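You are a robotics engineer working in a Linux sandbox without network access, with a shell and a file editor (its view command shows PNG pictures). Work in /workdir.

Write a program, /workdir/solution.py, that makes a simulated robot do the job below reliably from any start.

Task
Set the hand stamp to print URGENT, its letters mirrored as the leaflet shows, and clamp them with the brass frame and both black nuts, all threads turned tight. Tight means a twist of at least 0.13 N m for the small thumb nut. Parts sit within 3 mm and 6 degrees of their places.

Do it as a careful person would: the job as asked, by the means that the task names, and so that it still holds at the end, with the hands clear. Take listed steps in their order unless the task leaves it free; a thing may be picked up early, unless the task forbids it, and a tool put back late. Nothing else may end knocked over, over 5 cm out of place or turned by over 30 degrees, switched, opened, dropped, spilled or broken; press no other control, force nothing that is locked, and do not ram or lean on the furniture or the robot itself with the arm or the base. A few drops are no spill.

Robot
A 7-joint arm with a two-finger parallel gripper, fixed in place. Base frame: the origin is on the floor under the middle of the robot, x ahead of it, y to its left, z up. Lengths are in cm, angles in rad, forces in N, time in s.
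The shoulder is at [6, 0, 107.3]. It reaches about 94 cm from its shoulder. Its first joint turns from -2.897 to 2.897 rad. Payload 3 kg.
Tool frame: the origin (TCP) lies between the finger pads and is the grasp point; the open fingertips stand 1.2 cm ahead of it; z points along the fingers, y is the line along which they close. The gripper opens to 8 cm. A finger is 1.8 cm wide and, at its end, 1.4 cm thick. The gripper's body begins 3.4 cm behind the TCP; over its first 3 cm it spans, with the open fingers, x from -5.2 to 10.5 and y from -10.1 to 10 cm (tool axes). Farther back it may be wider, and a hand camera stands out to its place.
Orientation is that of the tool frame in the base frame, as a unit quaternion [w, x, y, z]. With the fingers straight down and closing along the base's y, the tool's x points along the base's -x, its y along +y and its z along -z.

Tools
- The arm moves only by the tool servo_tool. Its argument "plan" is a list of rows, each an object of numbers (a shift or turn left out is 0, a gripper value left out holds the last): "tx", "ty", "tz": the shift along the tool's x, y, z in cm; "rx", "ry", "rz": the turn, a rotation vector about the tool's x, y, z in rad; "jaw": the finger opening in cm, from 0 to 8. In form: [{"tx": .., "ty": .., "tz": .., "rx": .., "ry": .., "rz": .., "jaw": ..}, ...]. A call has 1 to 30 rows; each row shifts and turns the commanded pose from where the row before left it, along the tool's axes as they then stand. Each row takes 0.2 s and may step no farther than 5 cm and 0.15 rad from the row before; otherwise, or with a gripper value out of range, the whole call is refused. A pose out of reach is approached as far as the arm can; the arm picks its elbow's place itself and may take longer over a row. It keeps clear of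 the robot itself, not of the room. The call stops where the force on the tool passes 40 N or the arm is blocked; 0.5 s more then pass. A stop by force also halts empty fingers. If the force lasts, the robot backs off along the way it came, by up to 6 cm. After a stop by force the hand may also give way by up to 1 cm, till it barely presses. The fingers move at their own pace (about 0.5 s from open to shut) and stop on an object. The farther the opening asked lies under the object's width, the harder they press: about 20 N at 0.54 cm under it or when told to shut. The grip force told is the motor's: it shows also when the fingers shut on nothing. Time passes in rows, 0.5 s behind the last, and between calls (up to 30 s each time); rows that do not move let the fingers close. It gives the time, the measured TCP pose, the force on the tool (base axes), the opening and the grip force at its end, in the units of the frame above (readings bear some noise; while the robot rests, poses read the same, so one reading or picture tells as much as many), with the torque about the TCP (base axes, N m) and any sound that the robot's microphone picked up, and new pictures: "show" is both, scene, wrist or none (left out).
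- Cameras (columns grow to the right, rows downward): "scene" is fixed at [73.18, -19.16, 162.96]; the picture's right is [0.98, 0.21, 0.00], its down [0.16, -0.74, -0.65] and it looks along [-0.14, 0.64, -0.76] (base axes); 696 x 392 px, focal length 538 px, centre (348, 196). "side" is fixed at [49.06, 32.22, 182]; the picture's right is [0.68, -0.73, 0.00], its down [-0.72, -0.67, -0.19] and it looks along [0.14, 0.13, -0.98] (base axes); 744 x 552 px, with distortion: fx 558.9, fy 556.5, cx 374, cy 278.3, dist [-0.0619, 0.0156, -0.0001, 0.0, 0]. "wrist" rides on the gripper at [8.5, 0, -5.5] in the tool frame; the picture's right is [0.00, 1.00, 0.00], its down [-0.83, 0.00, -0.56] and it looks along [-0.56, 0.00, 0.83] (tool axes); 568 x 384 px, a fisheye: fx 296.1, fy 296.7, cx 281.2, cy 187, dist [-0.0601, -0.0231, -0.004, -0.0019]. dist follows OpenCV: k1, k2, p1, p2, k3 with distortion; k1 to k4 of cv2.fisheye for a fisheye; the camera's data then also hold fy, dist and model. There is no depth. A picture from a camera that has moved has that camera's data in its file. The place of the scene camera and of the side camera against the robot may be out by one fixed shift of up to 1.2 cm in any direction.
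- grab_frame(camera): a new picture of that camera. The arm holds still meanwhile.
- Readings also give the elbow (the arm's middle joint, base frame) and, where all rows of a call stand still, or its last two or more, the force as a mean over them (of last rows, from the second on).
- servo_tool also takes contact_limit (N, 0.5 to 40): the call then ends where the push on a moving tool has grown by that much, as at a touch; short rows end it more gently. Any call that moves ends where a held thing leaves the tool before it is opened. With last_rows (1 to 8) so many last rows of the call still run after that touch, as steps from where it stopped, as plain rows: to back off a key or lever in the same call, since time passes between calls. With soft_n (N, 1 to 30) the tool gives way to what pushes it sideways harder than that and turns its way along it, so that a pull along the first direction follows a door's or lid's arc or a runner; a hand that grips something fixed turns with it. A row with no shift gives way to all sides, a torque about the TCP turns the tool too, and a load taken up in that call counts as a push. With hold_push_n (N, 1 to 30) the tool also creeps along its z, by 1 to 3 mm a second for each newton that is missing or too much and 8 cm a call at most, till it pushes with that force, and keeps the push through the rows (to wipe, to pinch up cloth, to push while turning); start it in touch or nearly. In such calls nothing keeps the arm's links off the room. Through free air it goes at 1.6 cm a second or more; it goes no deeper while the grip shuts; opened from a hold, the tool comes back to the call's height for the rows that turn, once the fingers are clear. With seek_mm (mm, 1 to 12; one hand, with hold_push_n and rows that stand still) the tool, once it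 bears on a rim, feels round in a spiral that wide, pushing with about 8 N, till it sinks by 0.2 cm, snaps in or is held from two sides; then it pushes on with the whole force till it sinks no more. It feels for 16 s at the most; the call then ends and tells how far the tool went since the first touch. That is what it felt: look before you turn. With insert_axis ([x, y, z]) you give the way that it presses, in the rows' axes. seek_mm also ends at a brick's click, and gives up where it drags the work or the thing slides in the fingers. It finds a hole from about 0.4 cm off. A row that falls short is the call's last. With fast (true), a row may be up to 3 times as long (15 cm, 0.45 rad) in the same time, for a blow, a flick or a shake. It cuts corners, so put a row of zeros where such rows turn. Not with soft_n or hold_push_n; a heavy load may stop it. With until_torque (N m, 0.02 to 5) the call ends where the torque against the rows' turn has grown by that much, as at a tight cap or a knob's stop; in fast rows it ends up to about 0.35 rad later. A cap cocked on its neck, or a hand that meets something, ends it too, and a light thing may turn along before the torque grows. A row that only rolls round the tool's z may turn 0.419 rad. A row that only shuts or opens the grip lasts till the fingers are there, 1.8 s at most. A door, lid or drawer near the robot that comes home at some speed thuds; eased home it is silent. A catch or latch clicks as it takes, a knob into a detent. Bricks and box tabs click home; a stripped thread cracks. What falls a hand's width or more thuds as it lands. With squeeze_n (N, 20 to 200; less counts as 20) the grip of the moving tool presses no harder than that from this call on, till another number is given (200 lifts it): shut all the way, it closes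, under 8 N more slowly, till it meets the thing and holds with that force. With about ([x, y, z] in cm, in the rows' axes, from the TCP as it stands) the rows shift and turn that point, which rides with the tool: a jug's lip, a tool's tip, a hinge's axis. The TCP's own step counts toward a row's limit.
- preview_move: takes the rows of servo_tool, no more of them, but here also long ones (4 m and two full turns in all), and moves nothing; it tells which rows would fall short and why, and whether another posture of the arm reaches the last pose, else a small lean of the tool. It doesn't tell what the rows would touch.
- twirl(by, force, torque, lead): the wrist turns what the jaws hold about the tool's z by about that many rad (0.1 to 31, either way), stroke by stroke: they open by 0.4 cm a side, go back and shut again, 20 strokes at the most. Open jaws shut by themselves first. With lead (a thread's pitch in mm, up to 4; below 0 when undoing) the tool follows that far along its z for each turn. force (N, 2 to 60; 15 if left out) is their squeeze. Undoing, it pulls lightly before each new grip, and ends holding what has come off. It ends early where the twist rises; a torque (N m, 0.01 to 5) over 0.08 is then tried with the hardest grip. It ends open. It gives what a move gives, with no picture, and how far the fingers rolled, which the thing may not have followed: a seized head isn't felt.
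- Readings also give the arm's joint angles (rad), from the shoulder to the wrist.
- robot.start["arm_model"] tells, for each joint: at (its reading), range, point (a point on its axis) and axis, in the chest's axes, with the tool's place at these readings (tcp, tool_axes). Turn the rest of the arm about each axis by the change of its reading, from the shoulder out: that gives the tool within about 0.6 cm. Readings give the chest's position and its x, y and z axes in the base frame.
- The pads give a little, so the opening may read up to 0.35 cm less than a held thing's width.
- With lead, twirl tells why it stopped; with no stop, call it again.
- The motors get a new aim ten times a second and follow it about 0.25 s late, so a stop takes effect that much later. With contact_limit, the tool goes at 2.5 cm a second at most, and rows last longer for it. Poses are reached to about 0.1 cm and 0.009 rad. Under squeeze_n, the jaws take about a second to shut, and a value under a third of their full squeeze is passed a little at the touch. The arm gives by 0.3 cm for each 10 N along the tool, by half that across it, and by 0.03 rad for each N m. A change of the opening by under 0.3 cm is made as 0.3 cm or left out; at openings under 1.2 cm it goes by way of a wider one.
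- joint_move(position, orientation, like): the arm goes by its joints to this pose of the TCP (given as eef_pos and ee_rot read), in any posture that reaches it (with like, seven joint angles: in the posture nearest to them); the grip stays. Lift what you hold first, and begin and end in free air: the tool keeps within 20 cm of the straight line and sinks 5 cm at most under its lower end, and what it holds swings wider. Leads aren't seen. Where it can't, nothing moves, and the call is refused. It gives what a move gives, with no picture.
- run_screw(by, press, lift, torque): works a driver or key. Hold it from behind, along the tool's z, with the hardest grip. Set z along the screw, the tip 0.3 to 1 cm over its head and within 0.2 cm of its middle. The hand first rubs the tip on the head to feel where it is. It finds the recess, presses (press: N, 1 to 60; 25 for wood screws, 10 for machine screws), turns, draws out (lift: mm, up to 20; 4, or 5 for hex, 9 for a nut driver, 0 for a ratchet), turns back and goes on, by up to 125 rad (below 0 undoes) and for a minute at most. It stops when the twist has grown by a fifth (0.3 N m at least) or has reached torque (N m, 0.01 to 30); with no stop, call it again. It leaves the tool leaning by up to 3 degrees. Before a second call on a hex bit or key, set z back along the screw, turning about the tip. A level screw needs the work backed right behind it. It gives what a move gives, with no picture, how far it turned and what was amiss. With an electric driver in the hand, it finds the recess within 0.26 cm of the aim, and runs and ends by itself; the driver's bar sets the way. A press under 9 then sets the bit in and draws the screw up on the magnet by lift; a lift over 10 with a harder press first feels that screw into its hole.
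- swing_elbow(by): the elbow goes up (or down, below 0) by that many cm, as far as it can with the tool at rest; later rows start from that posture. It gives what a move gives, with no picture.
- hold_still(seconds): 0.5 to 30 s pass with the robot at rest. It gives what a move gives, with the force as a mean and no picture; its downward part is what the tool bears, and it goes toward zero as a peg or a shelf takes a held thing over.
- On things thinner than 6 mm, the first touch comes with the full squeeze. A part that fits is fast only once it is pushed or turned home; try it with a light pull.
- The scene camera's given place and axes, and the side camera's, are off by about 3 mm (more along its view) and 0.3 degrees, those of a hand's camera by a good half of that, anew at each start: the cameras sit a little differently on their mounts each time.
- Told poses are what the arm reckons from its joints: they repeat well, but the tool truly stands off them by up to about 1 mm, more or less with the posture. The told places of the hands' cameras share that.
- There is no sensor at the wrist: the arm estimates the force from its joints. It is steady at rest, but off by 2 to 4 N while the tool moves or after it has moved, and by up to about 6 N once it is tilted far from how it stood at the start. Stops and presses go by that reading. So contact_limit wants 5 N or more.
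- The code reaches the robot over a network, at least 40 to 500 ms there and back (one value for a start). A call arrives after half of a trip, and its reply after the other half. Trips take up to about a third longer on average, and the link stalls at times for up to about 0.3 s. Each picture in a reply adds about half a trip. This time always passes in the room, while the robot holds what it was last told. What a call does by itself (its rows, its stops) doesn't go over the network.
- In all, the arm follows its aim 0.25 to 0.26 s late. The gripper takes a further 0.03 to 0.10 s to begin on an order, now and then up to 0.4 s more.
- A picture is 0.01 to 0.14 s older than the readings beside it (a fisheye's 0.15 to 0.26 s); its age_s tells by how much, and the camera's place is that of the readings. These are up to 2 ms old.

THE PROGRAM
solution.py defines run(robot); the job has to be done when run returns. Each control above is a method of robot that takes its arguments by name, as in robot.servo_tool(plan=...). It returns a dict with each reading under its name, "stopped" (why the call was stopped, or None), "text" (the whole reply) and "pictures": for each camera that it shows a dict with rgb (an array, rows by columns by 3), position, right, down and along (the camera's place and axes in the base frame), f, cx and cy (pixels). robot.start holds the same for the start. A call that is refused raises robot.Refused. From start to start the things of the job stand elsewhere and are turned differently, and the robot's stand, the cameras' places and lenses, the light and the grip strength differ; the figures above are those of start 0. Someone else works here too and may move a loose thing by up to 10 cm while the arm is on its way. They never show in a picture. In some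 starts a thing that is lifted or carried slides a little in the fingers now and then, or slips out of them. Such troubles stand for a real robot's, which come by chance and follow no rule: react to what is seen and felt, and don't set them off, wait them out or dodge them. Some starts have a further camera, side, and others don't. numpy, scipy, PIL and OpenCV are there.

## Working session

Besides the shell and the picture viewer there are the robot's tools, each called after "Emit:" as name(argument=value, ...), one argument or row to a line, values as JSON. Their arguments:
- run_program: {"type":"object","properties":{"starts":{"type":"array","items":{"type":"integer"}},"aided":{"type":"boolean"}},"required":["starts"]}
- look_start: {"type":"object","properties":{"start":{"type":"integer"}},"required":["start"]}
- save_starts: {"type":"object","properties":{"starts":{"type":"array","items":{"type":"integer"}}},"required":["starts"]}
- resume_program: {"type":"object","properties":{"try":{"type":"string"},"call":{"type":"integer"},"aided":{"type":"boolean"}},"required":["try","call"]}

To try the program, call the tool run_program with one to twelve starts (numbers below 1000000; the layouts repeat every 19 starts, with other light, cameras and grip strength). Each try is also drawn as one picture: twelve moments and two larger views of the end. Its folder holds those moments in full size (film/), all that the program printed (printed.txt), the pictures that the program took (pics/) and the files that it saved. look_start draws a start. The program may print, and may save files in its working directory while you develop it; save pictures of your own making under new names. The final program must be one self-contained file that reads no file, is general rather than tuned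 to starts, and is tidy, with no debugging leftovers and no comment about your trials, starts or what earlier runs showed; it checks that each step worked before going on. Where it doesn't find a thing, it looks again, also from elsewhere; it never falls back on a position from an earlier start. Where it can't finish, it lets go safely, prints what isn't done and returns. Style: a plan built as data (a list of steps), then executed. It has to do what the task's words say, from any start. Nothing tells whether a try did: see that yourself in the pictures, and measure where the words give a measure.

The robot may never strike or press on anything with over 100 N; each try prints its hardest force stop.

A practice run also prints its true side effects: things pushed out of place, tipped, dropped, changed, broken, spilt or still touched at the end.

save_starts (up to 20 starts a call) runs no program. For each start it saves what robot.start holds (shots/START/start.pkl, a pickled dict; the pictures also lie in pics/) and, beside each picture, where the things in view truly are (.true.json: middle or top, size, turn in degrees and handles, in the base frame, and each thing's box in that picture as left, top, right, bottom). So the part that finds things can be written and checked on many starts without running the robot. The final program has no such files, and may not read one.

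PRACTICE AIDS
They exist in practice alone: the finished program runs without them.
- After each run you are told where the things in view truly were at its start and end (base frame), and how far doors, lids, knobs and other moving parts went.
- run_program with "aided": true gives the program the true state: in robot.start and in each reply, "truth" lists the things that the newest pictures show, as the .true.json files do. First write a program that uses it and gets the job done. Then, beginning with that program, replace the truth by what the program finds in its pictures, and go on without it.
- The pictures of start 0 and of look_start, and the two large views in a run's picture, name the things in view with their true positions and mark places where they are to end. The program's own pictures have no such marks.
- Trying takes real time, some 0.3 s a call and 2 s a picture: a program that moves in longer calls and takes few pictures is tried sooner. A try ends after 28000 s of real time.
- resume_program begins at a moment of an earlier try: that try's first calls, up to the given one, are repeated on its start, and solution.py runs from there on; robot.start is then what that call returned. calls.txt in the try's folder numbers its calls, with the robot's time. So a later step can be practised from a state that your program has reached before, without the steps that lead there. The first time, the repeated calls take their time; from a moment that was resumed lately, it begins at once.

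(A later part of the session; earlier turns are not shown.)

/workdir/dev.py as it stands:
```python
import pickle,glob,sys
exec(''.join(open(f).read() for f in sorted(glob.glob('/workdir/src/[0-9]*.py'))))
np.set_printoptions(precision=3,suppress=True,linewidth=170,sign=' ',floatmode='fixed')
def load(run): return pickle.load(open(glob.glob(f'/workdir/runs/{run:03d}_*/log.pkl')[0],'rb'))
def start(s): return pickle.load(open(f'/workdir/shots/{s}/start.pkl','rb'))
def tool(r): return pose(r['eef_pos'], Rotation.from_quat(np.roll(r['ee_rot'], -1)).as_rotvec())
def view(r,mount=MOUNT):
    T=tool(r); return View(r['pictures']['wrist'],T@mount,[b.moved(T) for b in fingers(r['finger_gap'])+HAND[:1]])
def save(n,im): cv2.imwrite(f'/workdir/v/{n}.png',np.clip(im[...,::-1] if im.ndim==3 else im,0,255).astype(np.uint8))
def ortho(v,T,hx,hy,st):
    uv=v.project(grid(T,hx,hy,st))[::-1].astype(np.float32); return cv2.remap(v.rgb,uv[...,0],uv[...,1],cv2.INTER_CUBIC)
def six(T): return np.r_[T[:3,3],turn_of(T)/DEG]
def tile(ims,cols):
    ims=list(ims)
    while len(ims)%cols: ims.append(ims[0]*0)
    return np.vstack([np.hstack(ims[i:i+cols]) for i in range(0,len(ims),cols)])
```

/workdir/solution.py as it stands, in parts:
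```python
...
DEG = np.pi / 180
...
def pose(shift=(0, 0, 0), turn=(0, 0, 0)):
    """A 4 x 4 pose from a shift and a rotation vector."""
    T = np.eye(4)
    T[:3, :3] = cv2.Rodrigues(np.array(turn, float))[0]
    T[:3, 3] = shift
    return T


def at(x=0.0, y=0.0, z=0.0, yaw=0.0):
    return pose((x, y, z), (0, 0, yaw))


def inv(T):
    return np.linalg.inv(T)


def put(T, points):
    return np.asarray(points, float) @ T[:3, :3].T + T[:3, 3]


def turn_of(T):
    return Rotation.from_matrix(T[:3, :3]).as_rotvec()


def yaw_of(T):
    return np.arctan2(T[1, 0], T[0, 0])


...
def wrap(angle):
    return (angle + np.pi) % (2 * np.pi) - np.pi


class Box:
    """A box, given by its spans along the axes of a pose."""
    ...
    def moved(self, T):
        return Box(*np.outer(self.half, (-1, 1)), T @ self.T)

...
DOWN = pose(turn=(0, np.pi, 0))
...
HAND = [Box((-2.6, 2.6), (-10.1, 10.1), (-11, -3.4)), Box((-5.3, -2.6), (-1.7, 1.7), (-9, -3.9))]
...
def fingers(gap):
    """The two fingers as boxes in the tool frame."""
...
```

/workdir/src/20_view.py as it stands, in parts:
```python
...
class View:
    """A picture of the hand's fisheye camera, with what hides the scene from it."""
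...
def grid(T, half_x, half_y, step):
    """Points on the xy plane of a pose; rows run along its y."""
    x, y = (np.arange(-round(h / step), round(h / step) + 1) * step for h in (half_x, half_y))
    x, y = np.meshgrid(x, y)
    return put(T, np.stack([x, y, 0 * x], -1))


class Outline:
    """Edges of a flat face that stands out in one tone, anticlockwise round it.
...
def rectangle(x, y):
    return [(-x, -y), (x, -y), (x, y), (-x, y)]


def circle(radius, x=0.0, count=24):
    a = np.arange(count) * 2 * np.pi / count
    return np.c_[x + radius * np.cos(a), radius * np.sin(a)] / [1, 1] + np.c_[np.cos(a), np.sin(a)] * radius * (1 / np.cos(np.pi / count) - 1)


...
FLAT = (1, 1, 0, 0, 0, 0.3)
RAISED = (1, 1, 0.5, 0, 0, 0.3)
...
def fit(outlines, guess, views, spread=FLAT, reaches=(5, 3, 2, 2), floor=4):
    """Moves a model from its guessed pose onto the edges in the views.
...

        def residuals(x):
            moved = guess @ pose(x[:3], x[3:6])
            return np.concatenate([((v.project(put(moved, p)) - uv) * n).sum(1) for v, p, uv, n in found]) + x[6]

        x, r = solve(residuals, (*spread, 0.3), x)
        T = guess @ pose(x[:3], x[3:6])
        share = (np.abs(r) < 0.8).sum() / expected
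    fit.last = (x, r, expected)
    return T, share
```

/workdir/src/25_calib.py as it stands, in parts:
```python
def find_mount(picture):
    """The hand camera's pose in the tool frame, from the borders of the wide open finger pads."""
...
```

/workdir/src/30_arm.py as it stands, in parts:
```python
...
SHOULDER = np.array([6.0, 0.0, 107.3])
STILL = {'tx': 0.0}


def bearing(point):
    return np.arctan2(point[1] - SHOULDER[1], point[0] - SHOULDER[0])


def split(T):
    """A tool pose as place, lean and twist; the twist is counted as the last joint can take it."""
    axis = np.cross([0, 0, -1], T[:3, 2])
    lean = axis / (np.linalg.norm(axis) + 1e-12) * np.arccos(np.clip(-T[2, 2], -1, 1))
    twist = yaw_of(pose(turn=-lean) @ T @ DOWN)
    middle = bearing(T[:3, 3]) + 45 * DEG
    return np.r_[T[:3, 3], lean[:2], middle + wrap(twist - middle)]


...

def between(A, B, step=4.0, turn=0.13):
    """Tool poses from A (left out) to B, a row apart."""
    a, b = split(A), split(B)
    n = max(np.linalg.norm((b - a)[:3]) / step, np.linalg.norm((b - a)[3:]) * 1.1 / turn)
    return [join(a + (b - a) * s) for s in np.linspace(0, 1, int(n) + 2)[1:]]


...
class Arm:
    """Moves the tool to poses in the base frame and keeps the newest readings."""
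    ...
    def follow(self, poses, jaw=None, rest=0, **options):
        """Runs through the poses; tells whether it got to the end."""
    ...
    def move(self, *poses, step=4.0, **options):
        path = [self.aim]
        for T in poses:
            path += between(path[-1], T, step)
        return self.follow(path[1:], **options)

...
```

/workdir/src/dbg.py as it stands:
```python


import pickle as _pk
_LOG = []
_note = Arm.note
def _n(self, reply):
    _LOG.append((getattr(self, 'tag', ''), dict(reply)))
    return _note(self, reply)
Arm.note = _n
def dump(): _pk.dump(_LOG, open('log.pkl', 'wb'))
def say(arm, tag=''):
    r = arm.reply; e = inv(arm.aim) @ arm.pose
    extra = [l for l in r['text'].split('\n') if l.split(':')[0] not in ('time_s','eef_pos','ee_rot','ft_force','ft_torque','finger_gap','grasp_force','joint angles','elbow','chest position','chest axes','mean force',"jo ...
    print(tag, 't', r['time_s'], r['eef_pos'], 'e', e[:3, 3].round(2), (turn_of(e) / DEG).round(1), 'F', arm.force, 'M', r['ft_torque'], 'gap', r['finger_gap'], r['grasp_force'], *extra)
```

View /workdir/v/b.png

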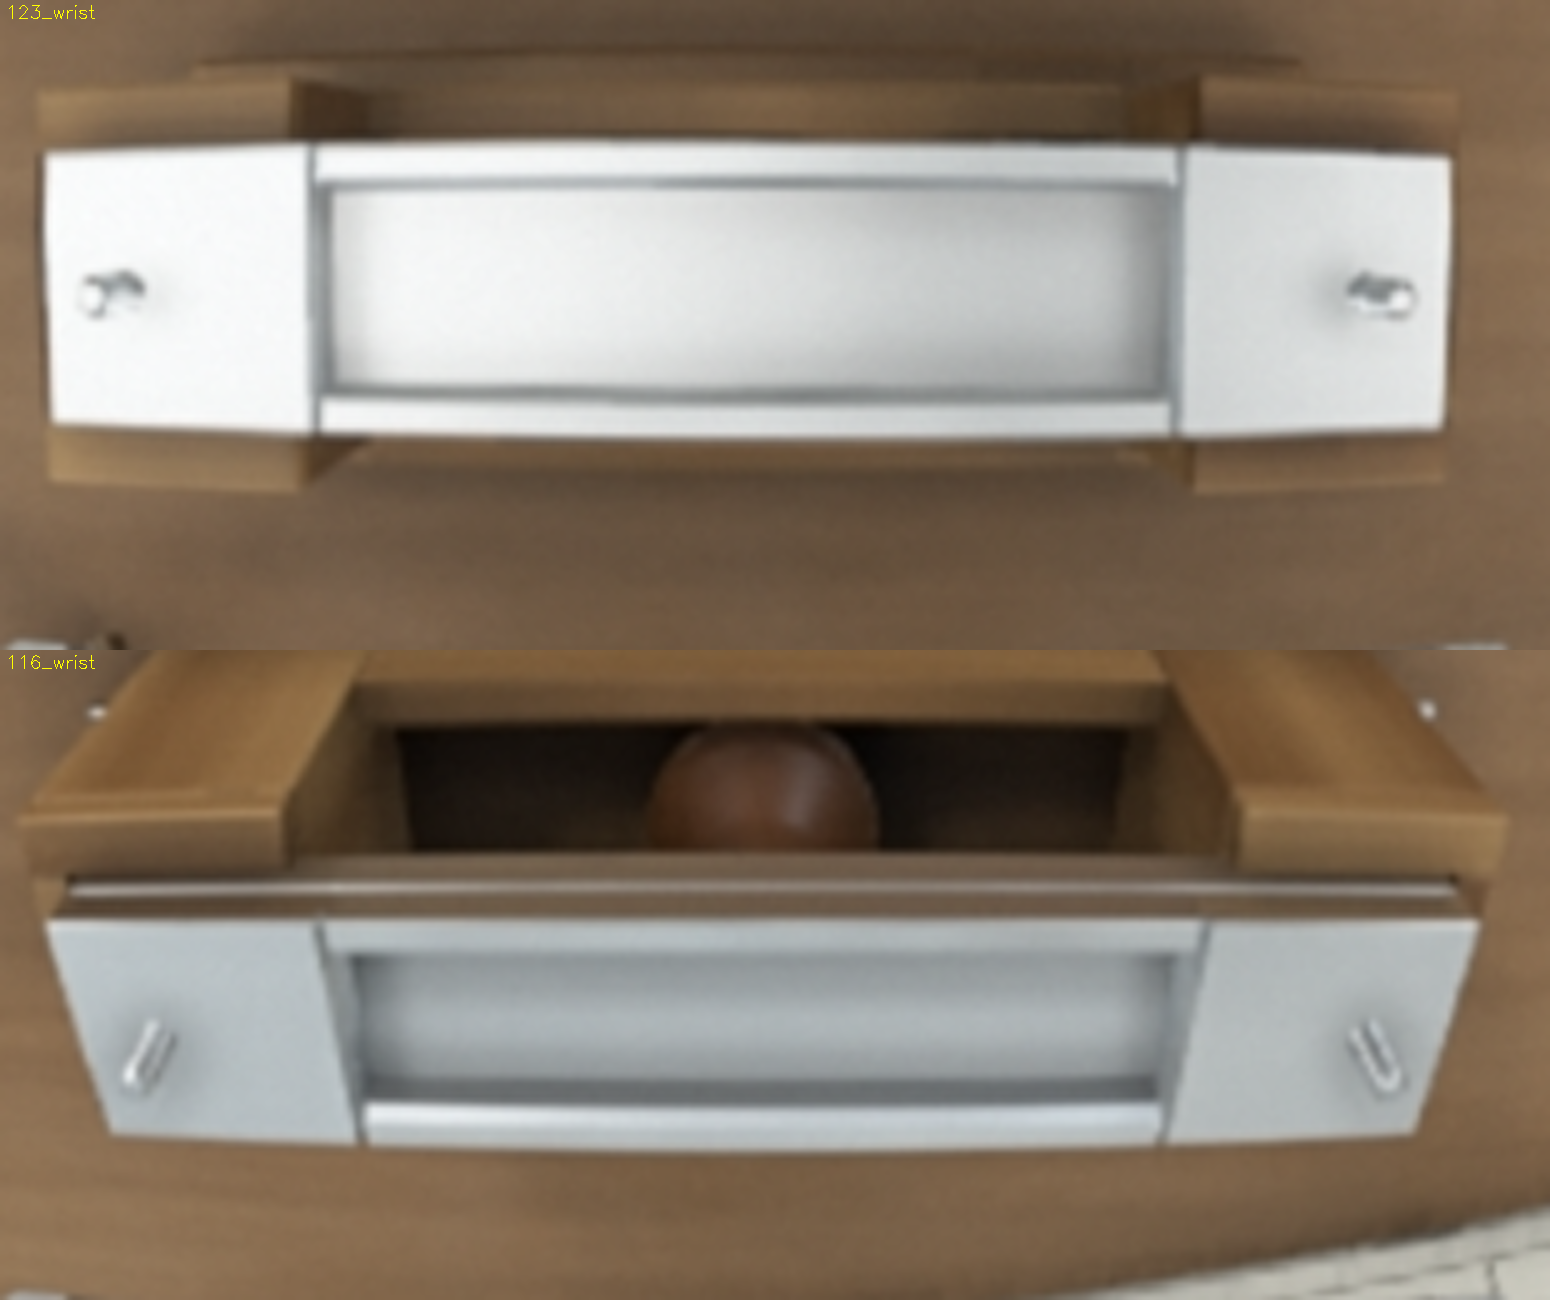

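```bash
cd /workdir && python3 - <<'E'
import re
s=open('src/20_view.py').read()
s=re.sub(r"def circle\(.*?\n\n\n", '''def circle(radius, x=0.0, count=16):
    """The polygon whose sides touch the circle."""
    a = np.arange(count) * 2 * np.pi / count
    return np.c_[np.cos(a), np.sin(a)] * radius / np.cos(np.pi / count) + (x, 0)


''', s, flags=re.S)
s=s.replace("    fit.last = (x, r, expected)\n","")
open('src/20_view.py','w').write(s)
s=open('src/30_arm.py').read()
a=s.index('def split'); b=s.index('def between')
s=s[:a]+'''def stretch(T):
    """How far from the shoulder the wrist has to be for a tool pose."""
    flange = put(T, (0, 0, -20.7)) - SHOULDER
    along = flange @ T[:3, 2]
    return np.hypot(along, np.sqrt(flange @ flange - along ** 2) - 8.8)


def split(T):
    """A tool pose as place, twist and lean; the twist is counted as the last joint can take it."""
    R = (T @ DOWN)[:3, :3]
    axis = np.cross([0, 0, 1], R[2])
    lean = -axis / (np.linalg.norm(axis) + 1e-12) * np.arccos(np.clip(R[2, 2], -1, 1))
    twist = yaw_of(T @ DOWN @ pose(turn=-lean))
    middle = bearing(T[:3, 3]) + 45 * DEG
    return np.r_[T[:3, 3], middle + wrap(twist - middle), lean[:2]]


def join(v):
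    return at(*v[:4]) @ pose(turn=(v[4], v[5], 0)) @ DOWN


'''+s[b:]
s=s.replace("STILL = {'tx': 0.0}\n","")
open('src/30_arm.py','w').write(s)
E
cat > src/35_parts.py <<'E'


# ---------------------------------------------------------------- the things of the job

# The blocks' widths and the corners of their raised, mirrored letters (x, y in 0.1 mm).
LETTERS = {
    'U': (1.8, [[-77, 75, -77, -17, -70, -39, -51, -60, -17, -73, 17, -73, 51, -60, 70, -39, 77, -17, 77, 75,
                 49, 75, 49, -19, 38, -34, 16, -45, -16, -45, -38, -34, -49, -19, -49, 75]]),
    'R': (1.7, [[72, 74, -11, 74, -40, 68, -64, 50, -72, 26, -61, 2, -33, -16, -19, -14, -71, -74, -37, -74,
                 13, -19, 44, -19, 44, -74, 72, -74], [44, 46, 44, 9, -18, 9, -47, 27, -19, 46]]),
    'G': (1.9, [[-82, 8, -81, -30, -64, -54, -30, -72, 12, -74, 51, -62, 76, -36, 82, 5, 74, 40, 46, 65, 6, 75,
                 -35, 70, -70, 49, -53, 29, -19, 46, 17, 46, 45, 33, 54, 12, 51, -27, 26, -44, -11, -47,
                 -38, -37, -48, -22, -3, -20, -3, 8]]),
    'E': (1.5, [[-61, 75, -61, 47, 32, 47, 32, 17, -46, 17, -46, -11, 32, -11, 32, -47, -61, -47, -61, -75,
                 61, -75, 61, 75]]),
    'N': (2.0, [[-86, 74, -86, -74, -62, -74, 59, 36, 59, -74, 86, -74, 86, 74, 62, 74, -59, -36, -59, 74]]),
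    'T': (1.6, [[-67, 75, -67, 47, -14, 47, -14, -75, 14, -75, 14, 47, 67, 47, 67, 75]]),
    'F': (1.4, [[-55, 75, -55, 47, 28, 47, 28, 15, -41, 15, -41, -13, 28, -13, 28, -75, 55, -75, 55, 75]]),
    'C': (1.8, [[-55, -58, -20, -73, 15, -73, 48, -58, 68, -32, 71, 4, 66, 36, 42, 62, 7, 75, -30, 72, -67, 48,
                 -49, 32, -14, 49, 21, 44, 41, 27, 44, -1, 40, -28, 18, -44, -11, -48, -34, -41]]),
}
WORD = 'URGENT'

# The holder's frame lies in the middle of its top face, x to the right and y away from the robot.
HOLDER_HEIGHT = 8.2
CHANNEL_END, CHANNEL_DEPTH = 5.3, 0.6
STUD_X, STUD_HEIGHT = 7.95, 1.2
HOLDER_FACE = Outline([rectangle(9.3, 1.8)], 0, 'blue')
STAND = [Box((-9.3, 9.3), (-1.8, 1.8), (-HOLDER_HEIGHT, 0)),
         Box((-10.4, 10.4), (-2.9, 2.9), (-HOLDER_HEIGHT, -0.6)),
         Box((-12.3, 12.3), (-1.5, 1.5), (-HOLDER_HEIGHT, -6.5))]
STUDS = [Box((x - 0.2, x + 0.2), (-0.2, 0.2), (0, STUD_HEIGHT)) for x in (-STUD_X, STUD_X)]


@dataclass(eq=False)
class Part:
    """A loose part; its frame lies in the middle of its underside."""
    name: str
    size: tuple
    outlines: list
    pose: np.ndarray = None
    fitted: bool = False

    def box(self, T=None):
        x, y, z = self.size
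        return Box((-x / 2, x / 2), (-y / 2, y / 2), (0, z), self.pose if T is None else T)


def letter_block(letter):
    width, loops = LETTERS[letter]
    glyph = Outline([np.reshape(loop, (-1, 2)) / 100 for loop in loops], 2.4, 'red', wall=0.2, step=0.1, trim=0.06)
    return Part(letter, (width, 2.4, 2.4), [glyph])


def brass_frame():
    loops = [rectangle(9.3, 1.8), rectangle(5.31, 0.93)[::-1]]
    loops += [circle(0.25, x, 8)[::-1] for x in (-STUD_X, STUD_X)]
    return Part('frame', (18.6, 3.6, 0.4), [Outline(loops, 0.4, 'brass')])


def thumb_nut():
    return Part('nut', (2.14, 2.14, 1.0), [Outline([circle(1.07)], 1.0, 'wood', -1),
                                          Outline([circle(0.27, count=12)], 1.0, 'blue', -1)])


PAD = grid(pose((0, 0, 0.3), (np.pi / 2, 0, 0)), 0.9, 0.9, 0.05).reshape(-1, 3)


def pinch(point, bite, yaw, lean=0.0):
    """The tool pose whose pads reach down by bite below a point and are centred there."""
    T = at(yaw=yaw) @ pose(turn=(0, lean, 0)) @ DOWN
    pad = put(T, PAD)
    low = pad[:, 2].min()
    middle = pad[pad[:, 2] < low + bite].mean(0)
    return pose(point - np.r_[middle[:2], low + bite]) @ T
E
cat > x1.py <<'E'
def raised(T,dz): return at(z=dz)@T
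def look(a,extra=()):
    a.follow([],rest=2,show='wrist')
    return View(a.reply['pictures']['wrist'],a.pose@a.mount,[b.moved(a.pose) for b in fingers(a.gap)+HAND[:1]]+list(extra))
def six(T): return np.r_[T[:3,3],turn_of(T)/DEG].round(2)
def travel(a,T,jaw=None,z=89):
    up=lambda T:at(z=max(0,z-T[2,3]))@T
    a.move(up(a.aim)); a.move(up(T),T,jaw=jaw,contact_limit=None) if 0 else a.move(up(T),jaw=jaw); return a.move(T,contact_limit=15)
def settle(a,T,**k):
    a.move(T,rest=1,**k)
    for i in range(3):
        e=inv(a.pose)@T
        if np.linalg.norm(e[:3,3])<.04 and np.linalg.norm(turn_of(e))<.005: break
        a.move(a.aim@e,rest=1,**k)
def pick(a,p,G,w,spread=FLAT):
    travel(a,raised(p.pose@G,3.2),jaw=min(8,w+2))
    T,s=fit(p.outlines,p.pose,[look(a)],spread,(12,6,3,2)); print(p.name,'seen',six(inv(p.pose)@T),round(s,2)); p.pose=T
    a.move(T@G,contact_limit=12) or say(a,'stop')
    a.follow([],jaw=0,rest=4); held=inv(a.pose)@T; say(a,'grip')
    a.move(raised(a.aim,2)); return held
def run(robot):
    a=Arm(robot); a.mount=find_mount(robot.start['pictures']['wrist'])
    H=at(58.7,39.6,82.2,-45*DEG)
    TR={'U':(44.3,43.5,71),'R':(57.2,28,54),'G':(31.7,28.2,-161),'E':(51.5,11.2,27),'N':(31.6,42.8,-130),'T':(63.1,24.6,-31)}
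    vs=[]
    for y in (0,90,180):
        travel(a,H@at(0,-1,8,y*DEG)@DOWN); vs.append(look(a))
    H,s=fit([HOLDER_FACE],H,vs,RAISED); print(six(H),s)
    edge=CHANNEL_END; placed=[]
    for c in WORD:
        p=letter_block(c); p.pose=at(*TR[c][:2],74,TR[c][2]*DEG); w=p.size[0]
        yaws=sorted((90,-90),key=lambda y:abs(wrap((TR[c][2]+y-45)*DEG-bearing(p.pose[:3,3]))))
        y=90 if abs(wrap((TR[c][2]+90-45)*DEG-bearing(p.pose[:3,3])))<160*DEG else -90
        if c in 'RE': y=-90 if abs(wrap((TR[c][2]-90-45)*DEG-bearing(p.pose[:3,3])))<160*DEG else 90
        lean=25*DEG if c in 'RG' else 0
        G=pinch((0,0,2.2),.55,y*DEG,lean)
        a.tag='pick'+c; held=pick(a,p,G,w)
        x=edge-w/2-(.12 if c!='T' else .08)
        travel(a,H@at(x,0,2.6)@inv(held))
        a.tag='over'+c; v=look(a)
        T,s=fit(p.outlines,a.pose@held,[v],(.2,.2,.1,.03,.03,.03)); print('in hand',y,six(inv(a.pose@held)@T),round(s,2)); held=inv(a.pose)@T
        v.blockers+=[p.box(T)]+[q.box() for q in placed]
        H2,s=fit([HOLDER_FACE],H,[v],(.3,.3,.1,0,0,.01)); print('holder',six(inv(H)@H2),round(s,2))
        a.move(H2@at(x-.3,0,.6)@inv(held)); settle(a,H2@at(x,0,.25)@inv(held)); say(a,'low')
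        a.tag='low'+c; look(a)
        a.follow([],jaw=w+.8,rest=3); a.move(raised(a.aim,2.5))
        a.tag='set'+c; T,s=fit(p.outlines,H2@at(x,0,-.6),[look(a)],(.3,.1,.3,.05,.05,.05),(10,5,3,2)); print('set',round(x,2),six(inv(H2)@T),round(s,2))
        p.pose=T; placed.append(p); edge=(inv(H2)@T)[0,3]-w/2
        if c=='N':
            a.tag=''
            G=H2@pinch((0,0,.35),.01,90*DEG); travel(a,raised(G,3),jaw=8)
            go=lambda x,z=0:H2@at(x,0,z)@inv(H2)@G
            x0=edge-.4-5.4
            a.move(go(x0,3)); a.move(go(x0),contact_limit=10) or say(a,'stop')
            a.move(go(x0+1.6),step=.1,contact_limit=8); say(a,'push'); print(six(inv(H2)@a.pose))
            a.move(go(x0)); a.move(go(x0,3)); a.tag='pushed'; a.move(go(-3,4))
            T,s=fit(p.outlines,H2@at(-2.6,0,-.6),[look(a)],(.3,.1,.3,.05,.05,.05),(10,5,3,2)); print('pushed',six(inv(H2)@T),round(s,2)); edge=(inv(H2)@T)[0,3]-w/2
    a.tag='end'; travel(a,H@at(0,-1,7,90*DEG)@pose(turn=(0,.4,0))@DOWN,jaw=8); look(a)
    dump()
E
cat > b.sh <<'E'
cat src/[0-9]*.py src/dbg.py "$@" > solution.py; python3 -c "import solution"
E
sh b.sh x1.py; python3 -c "
from dev import *
for v in ([50,30,80,1.,.2,.5],[50,30,80,3.5,0,.5]): print(split(join(v)))"
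```

```text
[ 50.000  30.000  80.000   1.000   0.200   0.500]
[50.000 30.000 80.000  3.500 -0.000  0.500]
```

Emit:
run_program(
  starts=[18],
  aided=true,
)

```text
start 18: the program ran to its end; ended at 240 s after 150 calls; force stops 0; side effects: none; picture: runs/006_start18/film.png
truly, at the start (base frame, cm): letter u block middle [44.3, 43.5, 75.2], turned 71.0 degrees; letter r block middle [57.2, 28.0, 75.2], turned 54.0 degrees; letter g block middle [31.7, 28.2, 75.2], turned -161.0 degrees; letter e block middle [51.5, 11.2, 75.2], turned 27.0 degrees; letter n block middle [31.6, 42.8, 75.2], turned -130.0 degrees; letter t block middle [63.1, 24.6, 75.2], turned -31.0 degrees; brass frame middle [57.4, 20.0, 75.6], turned -45.0 degrees; small thumb nut middle [50.7, 17.2, 74.5], turned -165.0 degrees; small thumb nut middle [38.3, 27.0, 74.5], turned 21.0 degrees; letter f block middle [33.8, 34.8, 75.2], turned -39.0 degrees; letter c block middle [43.2, 36.0, 75.2], turned -49.0 degrees; stamp holder middle [58.7, 39.6, 79.5], turned -45.0 degrees; frame rest middle [57.4, 20.0, 74.7], turned -45.0 degrees
truly, at the end (base frame, cm): letter u block middle [61.7, 36.6, 82.6], turned -45.0 degrees; letter r block middle [57.2, 28.0, 75.2], turned 54.0 degrees; letter g block middle [40.3, 32.2, 75.2], turned -120.0 degrees; letter e block middle [58.8, 39.5, 82.6], turned -45.0 degrees; letter n block middle [57.6, 40.7, 82.6], turned -45.0 degrees; letter t block middle [61.2, 30.6, 75.1], turned -139.0 degrees; brass frame middle [57.4, 20.0, 75.6], turned -45.0 degrees; small thumb nut middle [50.7, 17.2, 74.5], turned -165.0 degrees; small thumb nut middle [38.3, 27.0, 74.5], turned 21.0 degrees; stamp holder middle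 [58.7, 39.6, 79.5], turned -45.0 degrees; stamp leaflet middle [71.8, 52.7, 87.3], turned -58.0 degrees; letter c block middle [43.2, 36.0, 75.2], turned -49.0 degrees; frame rest middle [57.4, 20.0, 74.7], turned -45.0 degrees; letter f block middle [33.8, 34.8, 75.2], turned -39.0 degrees; sender label middle [81.7, 16.9, 80.5], turned 45.0 degrees; green seal middle [85.3, 12.5, 80.6], turned -45.0 degrees
truly, parts that move: white carton right bottom flap turns from 90 (shut) to 0 (open) degrees: -0 at the start, -0 to -0 on the way, -0 at the end; white carton right wall turns from 90 (shut) to 0 (open) degrees: 2 at the start, 2 to 2 on the way, 2 at the end
ow lies on the row's line, as far along as the tool got
grip t 58.1 [57.43, 28.01, 80.32] e [-0.03  0.    0.05] [0.3 0.1 0.1] F [-0.95  1.01  1.78] M [-0.19, -0.07, -0.13] gap 0.0 33.4
in hand -90 [-0.  0.  0. -0. -0. -0.] 0.0
holder [0.07 0.02 0.03 0.   0.   0.07] 1.0
low t 75.2 [60.31, 37.71, 88.69] e [-0.04 -0.03  0.23] [-0.1 -0.7 -0. ] F [-0.5  0.6  0.5] M [-0.03, 0.14, 0.06] gap 0.0 33.2
set 2.38 [ 2.83  0.01 -0.57 -0.4   1.7   0.27] 0.22
G seen [ 0.04 -0.06  0.    0.    0.   -0.16] 0.99
grip t 93.6 [31.64, 28.21, 77.21] e [ 0.07  0.01 -0.07] [-0.3  0.5 -0.4] F [-0.49 -1.53  1.22] M [0.06, 0.08, -0.02] gap 1.76 43.4
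in hand -90 [ 0.  0. -0. -0. -0.  0.] 0.0
holder [0.07 0.06 0.05 0.   0.   0.01] 1.0
low t 110.8 [59.41, 38.94, 85.65] e [ 0.01  0.07 -0.01] [-0.3 -0.1 -0.2] F [-0.9  0.2  0.8] M [-0.11, 0.23, -0.01] gap 0.0 33.7
set 0.91 [ 0.91 -0.   -0.6   0.    0.   -0.  ] 0.0
E seen [-0.01  0.06  0.    0.    0.    0.22] 0.86
grip t 135.0 [51.49, 11.2, 76.89] e [-0.04 -0.   -0.04] [-0. -0. -0.] F [0.27 1.39 1.53] M [-0.1, 0.11, -0.06] gap 1.38 43.0
in hand -90 [-0.01 -0.01 -0.01  1.36  0.35 -0.02] 0.91
holder [0.03 0.06 0.07 0.   0.   0.13] 0.98
low t 153.7 [58.0, 40.26, 85.36] e [-0.02  0.04 -0.03] [ 0.2 -0.  -0.3] F [0.9 1.  0.6] M [0.02, 0.22, -0.02] gap 1.37 42.7
set -0.91 [-0.94  0.01 -0.74  0.98  0.1  -0.22] 0.96
N seen [ 0.08 -0.06  0.    0.    0.    0.12] 1.0
grip t 177.1 [31.53, 42.77, 76.86] e [-0.01  0.01 -0.01] [-0.1 -0.1 -0.3] F [-1.21  0.82  0.63] M [-0.13, 0.04, -0.07] gap 1.88 42.6
in hand 90 [ 0.01 -0.11  0.09 -0.16 -0.4   0.69] 0.78
holder [ 0.04 -0.    0.05  0.    0.    0.14] 0.92
low t 189.1 [56.74, 41.63, 85.32] e [ 0.05 -0.01 -0.07] [-0.1 -0.1 -0. ] F [0.7 1.5 0.6] M [0.01, 0.14, -0.15] gap 1.88 42.6
set -2.81 [-2.77 -0.04 -0.75  0.32  0.07  0.97] 1.0
push t 203.8 [53.01, 45.27, 83.73] e [-0.04  0.04 -0.01] [0.  0.3 0.2] F [-1.1  0.6  0.9] M [-0.14, -0.07, -0.09] gap 8.0 0.0
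[-8.0100e+00  4.0000e-02  1.5500e+00  1.2699e+02 -1.2733e+02  3.0000e-01]
pushed [-2.98 -0.01 -0.77 -0.63 -1.39  0.64] 0.3
T seen [-0.02 -0.03  0.    0.    0.    0.06] 1.0
grip t 218.8 [63.0, 24.61, 76.86] e [ 0.03  0.07 -0.01] [-0.1 -0.1  0.1] F [-0.69  1.01  2.05] M [-0.15, -0.06, -0.03] gap 1.48 42.8
in hand 90 [-0.  0.  0. -0. -0.  0.] 0.0
holder [0.01 0.   0.05 0.   0.   0.01] 0.88
low t 231.6 [55.12, 43.02, 85.26] e [ 0.01 -0.03 -0.02] [-0.   0.1 -0.3] F [0.5 1.  1.6] M [-0.02, 0.32, -0.17] gap 0.0 33.6
set -4.86 [-4.86  0.   -0.79 -0.7  -0.86  0.77] 0.0
```

```bash
cd /workdir && head -12 runs/006_start18/printed.txt | cut -c1-400; grep -n -i "left\|slip\|thud\|sound" runs/006_start18/calls.txt | head; cat > t.py <<'E'
from dev import *
L=load(6)
for i,(t,r) in enumerate(L):
    if r['stopped'] or 'sound' in r['text'].lower(): print(i,t,r['time_s'],r['stopped'],r['eef_pos'],r['finger_gap'],r['text'][-200:] if 'sound' in r['text'].lower() else '')
ims=[]
for t,r in L:
    if 'wrist' in r['pictures'] and t[:3] in('ove','low','set','pus') and t[-1] in 'UENd':
        im=r['pictures']['wrist']['rgb'][90:330,120:440].copy(); im=cv2.resize(im,None,fx=1.6,fy=1.6,interpolation=cv2.INTER_CUBIC); cv2.putText(im,t,(5,18),0,.6,(255,255,0),1); ims.append(im)
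save('a',tile(ims,3))
E
python3 t.py
```

```text
[ 58.65  39.63  82.12   0.     0.   -44.81] 0.9598393574297188
U seen [ 0.03  0.05  0.    0.    0.   -0.87] 1.0
grip t 28.6 [44.2, 43.52, 76.83] e [-0.03  0.04  0.02] [-0.  -0.2  0.2] F [-0.18 -0.77  2.58] M [0.16, -0.05, 0.08] gap 1.68 43.3
in hand 90 [-0.03 -0.21 -0.06  0.96 -0.04  0.14] 0.76
holder [-0.   -0.06  0.06  0.    0.    0.09] 0.89
low t 41.5 [61.9, 36.8, 85.36] e [0.01 0.01 0.05] [-0.1  0.4 -0.2] F [-0.5 -0.4  1.2] M [0.02, 0.03, 0.02] gap 1.67 43.1
set 4.28 [ 4.25 -0.01 -0.76 -0.22 -0.38 -0.31] 0.95
R seen [-0.    0.02  0.    0.    0.    0.09] 0.97
stop t 56.3 [57.42, 28.01, 80.38] e [-0. -0.  0.] [-0. -0. -0.] F [-1.6  0.8  2.6] M [-0.13, -0.19, -0.18] gap 3.67 0.1 stopped in row 1: the force on the tool changed by as much as was asked; the commanded pose now lies on the row's line, as far along as the tool got
grip t 58.1 [57.43, 28.01, 80.32] e [-0.03  0.    0.05] [0.3 0.1 0.1] F [-0.95  1.01  1.78] M [-0.19, -0.07, -0.13] gap 0.0 33.4
in hand -90 [-0.  0.  0. -0. -0. -0.] 0.0
holder [0.07 0.02 0.03 0.   0.   0.07] 1.0
37 pickR 56.3 stopped in row 1: the force on the tool changed by as much as was asked; the commanded pose now lies on the row's line, as far along as the tool got [57.42, 28.01, 80.38] 3.67 
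62 pickG 97.6 stopped in row 8: the held thing left the tool; the commanded pose is now the measured one [43.39, 32.8, 89.01] 0.0 
135 pickT 222.0 stopped in row 4: the held thing left the tool; the commanded pose is now the measured one [58.32, 35.7, 88.99] 0.0 
```

View /workdir/v/a.png

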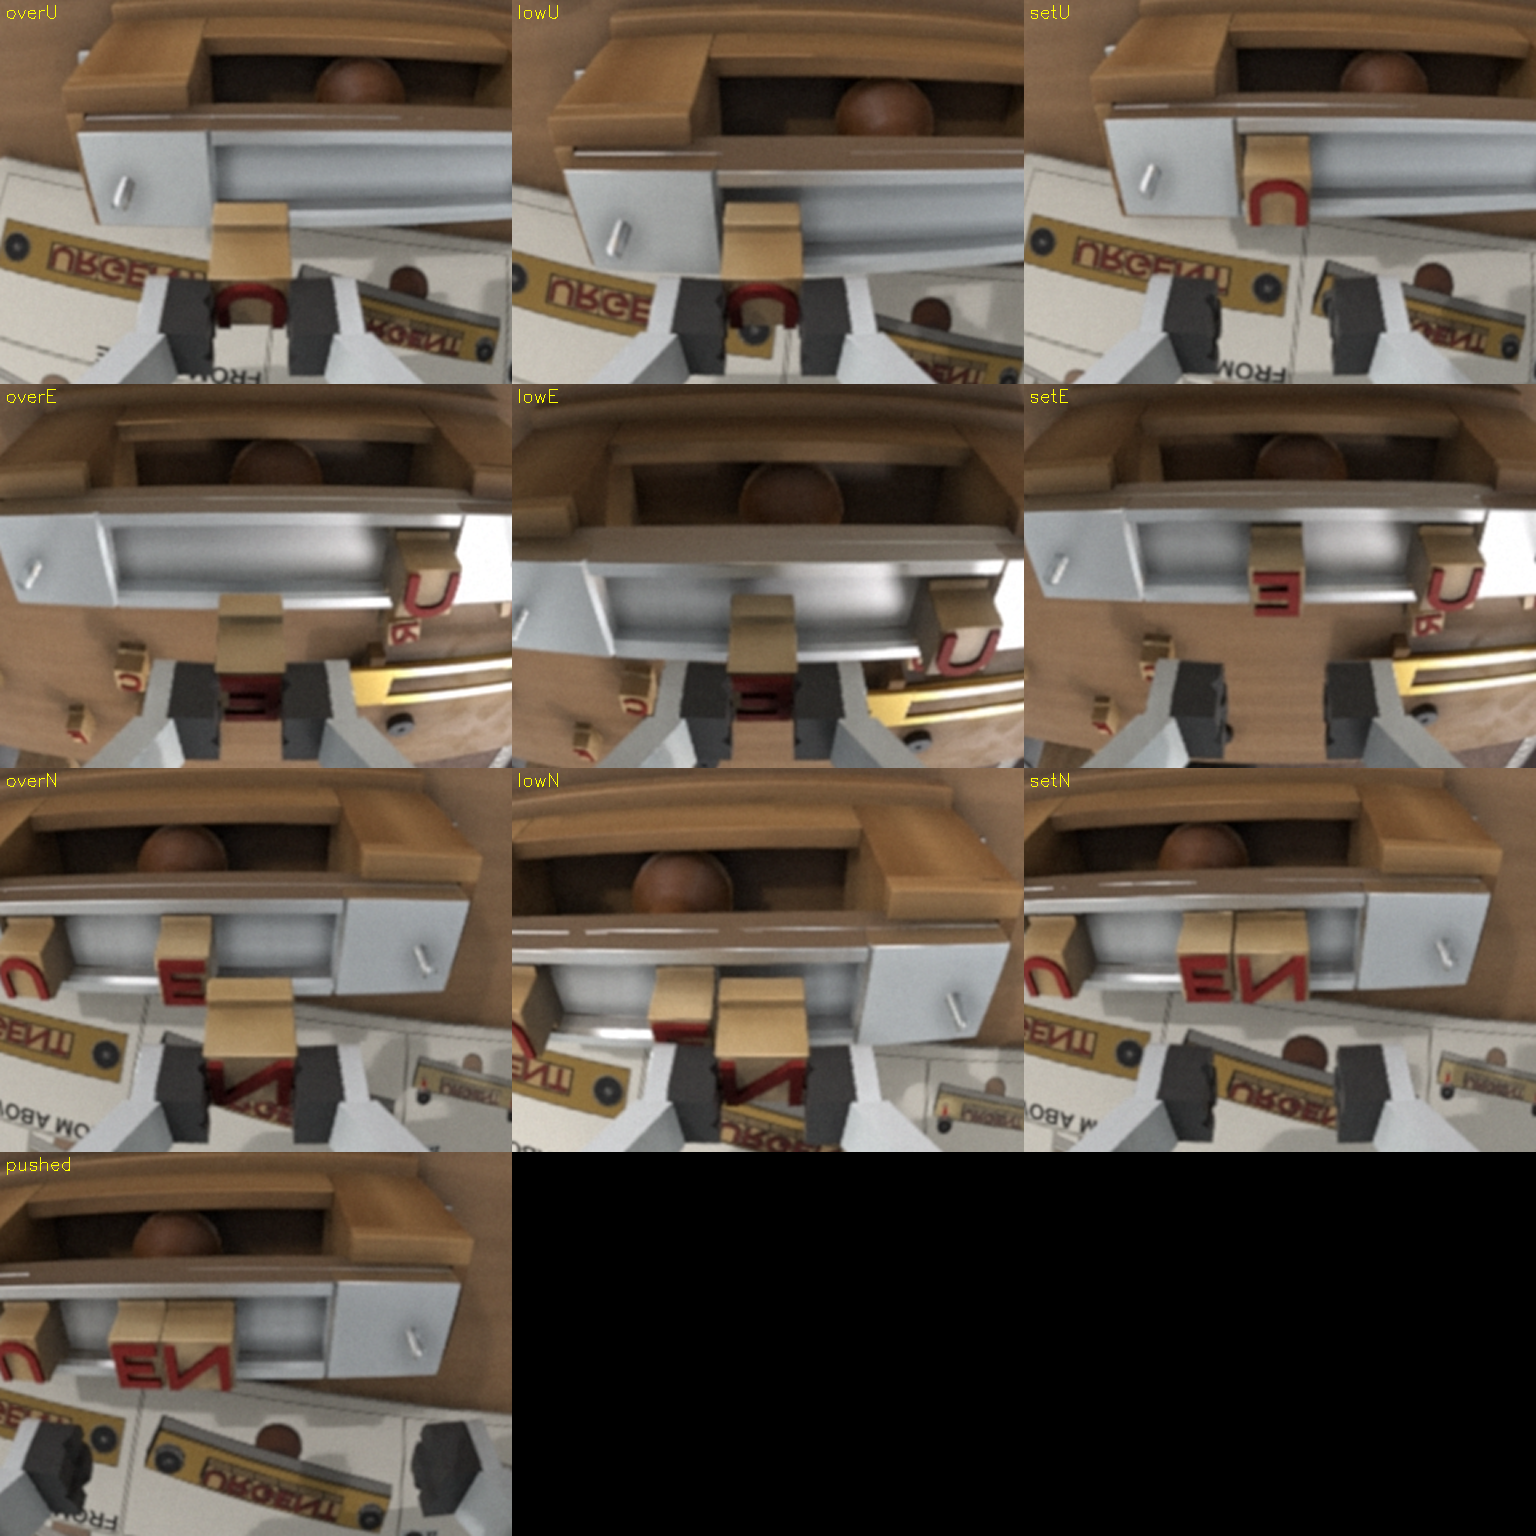

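```bash
cd /workdir && sed -i 's/CHANNEL_END, CHANNEL_DEPTH = 5.3, 0.6/CHANNEL_END, CHANNEL_DEPTH = 5.3, 0.75/' src/35_parts.py && sed -n '1,/^def run/p' x1.py | sed '$d' > xl.py && cat > x2.py <<'E'
def run(robot):
    a=Arm(robot); a.mount=find_mount(robot.start['pictures']['wrist'])
    H=at(58.65,39.63,82.15,-44.85*DEG)
    TR={'U':(44.3,43.5,71),'R':(57.2,28,54),'G':(31.7,28.2,-161),'E':(51.5,11.2,27),'N':(31.6,42.8,-130),'T':(63.1,24.6,-31)}
    edge=CHANNEL_END; placed=[]
    for c in WORD:
        p=letter_block(c); p.pose=at(*TR[c][:2],74,TR[c][2]*DEG); w=p.size[0]
        y=0 if abs(wrap((TR[c][2]-45)*DEG-bearing(p.pose[:3,3])))<160*DEG else 180
        G=pinch((-(1.85-w)/2*(w<1.85),0,2.2),1.15,y*DEG,0)
        a.tag='pick'+c; held=pick(a,p,G,1.8)
        x=edge-w/2-.2
        travel(a,H@at(x,0,2.6)@inv(held))
        if a.gap<1: print('LOST',c); edge-=w; continue
        a.tag='over'+c; v=look(a)
        T,s=fit(p.outlines,a.pose@held,[v],(.2,.2,.1,.03,.03,.03)); print('in hand',y,six(inv(a.pose@held)@T),round(s,2)); held=inv(a.pose)@T
        v.blockers+=[p.box(T)]+[q.box() for q in placed]
        H2,s=fit([HOLDER_FACE],H,[v],(.3,.3,.1,0,0,.01)); print('holder',six(inv(H)@H2),round(s,2))
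        if c=='T': x=edge-w/2-.06
        a.move(H2@at(x-.2,0,.6)@inv(held)); settle(a,H2@at(x,0,.25)@inv(held))
        a.move(at(z=-.93)@a.aim,step=.15,contact_limit=8); say(a,'down')
        a.move(H2@at(.22 if c!='T' else 0)@inv(H2)@a.aim,step=.1,contact_limit=8); say(a,'right')
        a.tag='low'+c; look(a)
        a.follow([],jaw=1.8+.8,rest=3); a.move(raised(a.aim,2.5))
        a.tag='set'+c; T,s=fit(p.outlines,H2@at(x,0,-.75),[look(a)],(.3,.1,.3,.05,.05,.05),(10,5,3,2)); print('set',round(edge-w/2,2),six(inv(H2)@T),round(s,2))
        p.pose=T; placed.append(p); edge-=w
    a.tag='end'; travel(a,H@at(0,-1,7,90*DEG)@pose(turn=(0,.4,0))@DOWN,jaw=8); look(a)
    dump()
E
sh b.sh xl.py x2.py
```

```text
(no output)
```

Emit:
run_program(
  starts=[18],
)

```text
start 18: the program ran to its end; ended at 197 s after 116 calls; force stops 2, the hardest at 40 N; side effects: none; picture: runs/007_start18/film.png
truly, at the start (base frame, cm): letter u block middle [44.3, 43.5, 75.2], turned 71.0 degrees; letter r block middle [57.2, 28.0, 75.2], turned 54.0 degrees; letter g block middle [31.7, 28.2, 75.2], turned -161.0 degrees; letter e block middle [51.5, 11.2, 75.2], turned 27.0 degrees; letter n block middle [31.6, 42.8, 75.2], turned -130.0 degrees; letter t block middle [63.1, 24.6, 75.2], turned -31.0 degrees; brass frame middle [57.4, 20.0, 75.6], turned -45.0 degrees; small thumb nut middle [50.7, 17.2, 74.5], turned -165.0 degrees; small thumb nut middle [38.3, 27.0, 74.5], turned 21.0 degrees; letter f block middle [33.8, 34.8, 75.2], turned -39.0 degrees; letter c block middle [43.2, 36.0, 75.2], turned -49.0 degrees; stamp holder middle [58.7, 39.6, 79.5], turned -45.0 degrees; frame rest middle [57.4, 20.0, 74.7], turned -45.0 degrees
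truly, at the end (base frame, cm): letter u block middle [44.3, 43.5, 75.2], turned 71.0 degrees; letter r block middle [60.7, 37.6, 82.6], turned -45.0 degrees; letter g block middle [59.4, 38.9, 82.6], turned -45.0 degrees; letter e block middle [58.2, 40.1, 82.6], turned -45.0 degrees; letter n block middle [56.9, 41.3, 82.6], turned -45.0 degrees; letter t block middle [63.1, 24.6, 75.2], turned -31.0 degrees; brass frame middle [57.4, 20.0, 75.6], turned -45.0 degrees; small thumb nut middle [50.7, 17.2, 74.5], turned -165.0 degrees; small thumb nut middle [38.3, 27.0, 74.5], turned 21.0 degrees; stamp holder middle [58.7, 39.6, 79.5], turned -45.0 degrees; stamp leaflet middle [71.8, 52.7, 87.3], turned -58.0 degrees; letter c block middle [43.2, 36.0, 75.2], turned -49.0 degrees; frame rest middle [57.4, 20.0, 74.7], turned -45.0 degrees; letter f block middle [33.8, 34.8, 75.2], turned -39.0 degrees; sender label middle [81.7, 16.9, 80.5], turned 45.0 degrees; green seal middle [85.3, 12.5, 80.6], turned -45.0 degrees
truly, parts that move: white carton right bottom flap turns from 90 (shut) to 0 (open) degrees: -0 at the start, -0 to -0 on the way, -0 at the end; white carton right wall turns from 90 (shut) to 0 (open) degrees: 2 at the start, 2 to 2 on the way, 2 at the end
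7  0.79 -0.44] 0.86
holder [-0.    0.02  0.06  0.    0.    0.03] 1.0
down t 90.9 [59.06, 39.21, 83.51] e [ 0.01 -0.07  0.04] [-0.4  0.1  0.2] F [ 0.3 -0.2  0.6] M [0.0, 0.14, -0.07] gap 1.72 43.0 stops so far: 1, the hardest at 40 N
right t 92.0 [59.2, 39.07, 83.54] e [ 0.04 -0.07  0.01] [-0.4  0.1  0.2] F [ 0.4 -0.9  0.9] M [0.07, 0.19, -0.16] gap 1.72 42.7 stops so far: 1, the hardest at 40 N
set 0.85 [ 0.85  0.01 -0.8  -0.38  0.01  0.1 ] 0.96
E seen [0.05 0.04 0.   0.   0.   0.21] 0.99
grip t 109.5 [51.26, 11.16, 76.06] e [0.12 0.03 0.19] [-0.1 -0.4 -0.1] F [-0.52 -0.95  1.75] M [0.08, -0.1, 0.0] gap 1.72 42.8 stops so far: 1, the hardest at 40 N
in hand 0 [-0.13  0.02 -0.    0.15  2.49  0.57] 0.78
holder [ 0.01 -0.01  0.04  0.    0.    0.11] 0.98
down t 123.5 [57.71, 40.53, 83.59] e [-0.01 -0.08 -0.01] [-0.2 -0.2  0.3] F [0.1 0.4 1.8] M [0.08, 0.16, 0.02] gap 1.72 42.9 stops so far: 1, the hardest at 40 N
right t 124.6 [57.79, 40.43, 83.61] e [ 0.08 -0.09 -0.04] [-0.3 -0.3  0.3] F [0.2 1.2 2.1] M [-0.01, 0.22, 0.02] gap 1.72 42.7 stops so far: 1, the hardest at 40 N
set -0.85 [-0.85 -0.01 -0.85  0.4   1.22  0.12] 0.87
N seen [ 0.04 -0.07  0.    0.    0.    0.26] 0.91
grip t 148.7 [31.46, 42.86, 76.1] e [ 0.   -0.08  0.15] [ 0.1  0.3 -0.1] F [-0.27 -0.13  0.54] M [0.08, 0.1, 0.05] gap 1.72 42.9 stops so far: 1, the hardest at 40 N
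in hand 0 [-0.07 -0.08 -0.08  0.05  0.21  0.24] 0.72
holder [ 0.01 -0.03  0.    0.    0.    0.23] 0.97
down t 169.3 [56.69, 41.57, 83.7] e [-0. -0.  0.] [ 0.  0. -0.] F [-1.6 -0.3  3.2] M [0.1, -0.08, 0.04] gap 1.7 43.0 stops so far: 1, the hardest at 40 N stopped in row 7: the force on the tool changed by as much as was asked; the commanded pose now lies on the row's line, as far along as the tool got
right t 170.6 [56.85, 41.41, 83.7] e [-0.01 -0.    0.  ] [ 0.1  0.1 -0. ] F [-1.5 -0.2  1.4] M [-0.02, -0.06, 0.03] gap 1.7 43.3 stops so far: 1, the hardest at 40 N
set -2.6 [-2.53 -0.01 -0.67 -0.48 -0.    0.19] 0.99
T seen [-0.05 -0.05  0.    0.    0.    0.5 ] 0.98
stop t 184.8 [62.92, 24.55, 77.75] e [0. 0. 0.] [ 0. -0. -0.] F [ 0.  -0.6  1.1] M [0.15, 0.04, 0.04] gap 3.8 0.1 stops so far: 2, the hardest at 40 N stopped in row 1: the force on the tool passed its limit at 40 N (the readings are from after the stop); the commanded pose is now the measured one
grip t 186.6 [62.92, 24.56, 77.76] e [ 0.01  0.01 -0.01] [ 0. -0. -0.] F [ 0.05 -0.58  1.06] M [0.13, 0.05, 0.03] gap 0.0 33.1 stops so far: 2, the hardest at 40 N
LOST T
```

```bash
cd /workdir && head -16 runs/007_start18/printed.txt | cut -c1-170; cat > t.py <<'E'
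from dev import *
L=load(6)
for i in list(range(58,64))+list(range(131,137)):
    t,r=L[i]; print(i,t,r['time_s'],r['eef_pos'],r['finger_gap'],r['grasp_force'],r['ft_force'],(split(tool(r))[3:]/DEG).round())
E
python3 t.py; sed -n 58,64p runs/006_start18/calls.txt | cut -c1-200
```

```text
U seen [-0.    0.05  0.    0.    0.   -0.13] 1.0
stop t 10.7 [44.24, 43.45, 77.69] e [ 0. -0.  0.] [0. 0. 0.] F [-1.   0.  -0.7] M [-0.09, 0.04, 0.02] gap 3.74 0.1 stops so far: 1, the hardest at 40 N stopped in row 1: 
grip t 12.4 [44.25, 43.5, 77.67] e [-0.05  0.01  0.02] [-0.1 -0.1 -0.1] F [-0.91 -0.46 -0.55] M [-0.01, 0.03, 0.09] gap 0.0 33.1 stops so far: 1, the hardest at 40 N
LOST U
R seen [ 0.01 -0.03  0.    0.    0.    0.71] 1.0
grip t 32.8 [57.32, 28.03, 76.16] e [-0.16 -0.05  0.09] [-0.2  0.2 -0.2] F [-0.97 -0.23  1.02] M [0.02, -0.07, -0.03] gap 1.72 42.3 stops so far: 1, the hardest at 40 N
in hand 0 [ 0.1  -0.05  0.08  0.19 -1.23  0.  ] 0.89
holder [-0.    0.06  0.05  0.    0.    0.01] 0.99
down t 47.4 [60.55, 37.91, 84.07] e [-0. -0.  0.] [-0. -0. -0.] F [-0.9 -0.2 -0.2] M [0.04, -0.08, -0.03] gap 1.72 42.6 stops so far: 1, the hardest at 40 N stopped in ro
right t 48.6 [60.59, 37.79, 84.08] e [ 0.11 -0.06 -0.01] [ 0.  0. -0.] F [-1.4  0.3 -0.5] M [0.08, -0.13, -0.08] gap 1.72 42.7 stops so far: 1, the hardest at 40 N
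set 2.65 [ 2.61 -0.01 -0.74 -0.2   0.87  0.37] 0.99
G seen [ 0.06 -0.07  0.    0.    0.   -0.27] 0.99
grip t 71.5 [31.58, 28.28, 76.03] e [-0.02 -0.04  0.22] [ 0.1  0.4 -0. ] F [-0.21  0.61  1.9 ] M [0.11, 0.09, 0.07] gap 1.72 42.8 stops so far: 1, the hardest at 40 N
in hand 0 [ 0.04 -0.04  0.01  0.27  0.79 -0.44] 0.86
holder [-0.    0.02  0.06  0.    0.    0.03] 1.0
down t 90.9 [59.06, 39.21, 83.51] e [ 0.01 -0.07  0.04] [-0.4  0.1  0.2] F [ 0.3 -0.2  0.6] M [0.0, 0.14, -0.07] gap 1.72 43.0 stops so far: 1, the hardest at 40 N
58 pickG 91.9 [31.64, 28.21, 77.23] 3.9 0.0 [0.0, -1.4, 0.9] [ 109.000    0.000   26.000]
59 pickG 93.6 [31.64, 28.21, 77.21] 1.76 43.4 [-0.5, -1.5, 1.2] [ 109.000    0.000   26.000]
60 pickG 94.4 [31.62, 28.14, 79.18] 1.76 43.2 [-0.2, -1.1, -1.4] [ 109.000    1.000   26.000]
61 pickG 95.5 [31.64, 28.24, 89.13] 1.76 43.0 [0.2, 0.3, -1.6] [ 109.000    0.000   25.000]
62 pickG 97.6 [43.39, 32.8, 89.01] 0.0 33.5 [-0.2, -0.1, -1.3] [ 159.000    1.000   25.000]
63 pickG 105.0 [59.38, 38.99, 87.94] 0.0 33.1 [-0.5, 1.0, 0.4] [ 225.000    0.000   25.000]
131 pickT 217.1 [63.01, 24.62, 76.85] 3.59 0.0 [-0.5, 1.2, 2.0] [59.000 -0.000 -0.000]
132 pickT 218.8 [63.0, 24.61, 76.86] 1.48 42.8 [-0.7, 1.1, 2.1] [59.000  0.000 -0.000]
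133 pickT 219.6 [62.97, 24.62, 78.78] 1.48 42.7 [0.6, 1.1, 0.4] [59.000  0.000 -0.000]
134 pickT 220.7 [62.96, 24.62, 88.93] 1.48 43.1 [0.5, 0.1, -0.5] [ 59.000   0.000   0.000]
135 pickT 222.0 [58.32, 35.7, 88.99] 0.0 33.1 [-1.0, -0.3, 0.3] [51.000 -0.000  0.000]
136 pickT 225.8 [55.2, 43.1, 87.58] 0.0 33.3 [0.3, -1.5, -1.1] [45.000  0.000 -0.000]
58 91.9 s servo_tool
59 93.6 s servo_tool
60 94.4 s servo_tool
61 95.5 s servo_tool
62 97.6 s servo_tool
63 105.0 s servo_tool
64 106.2 s servo_tool
```

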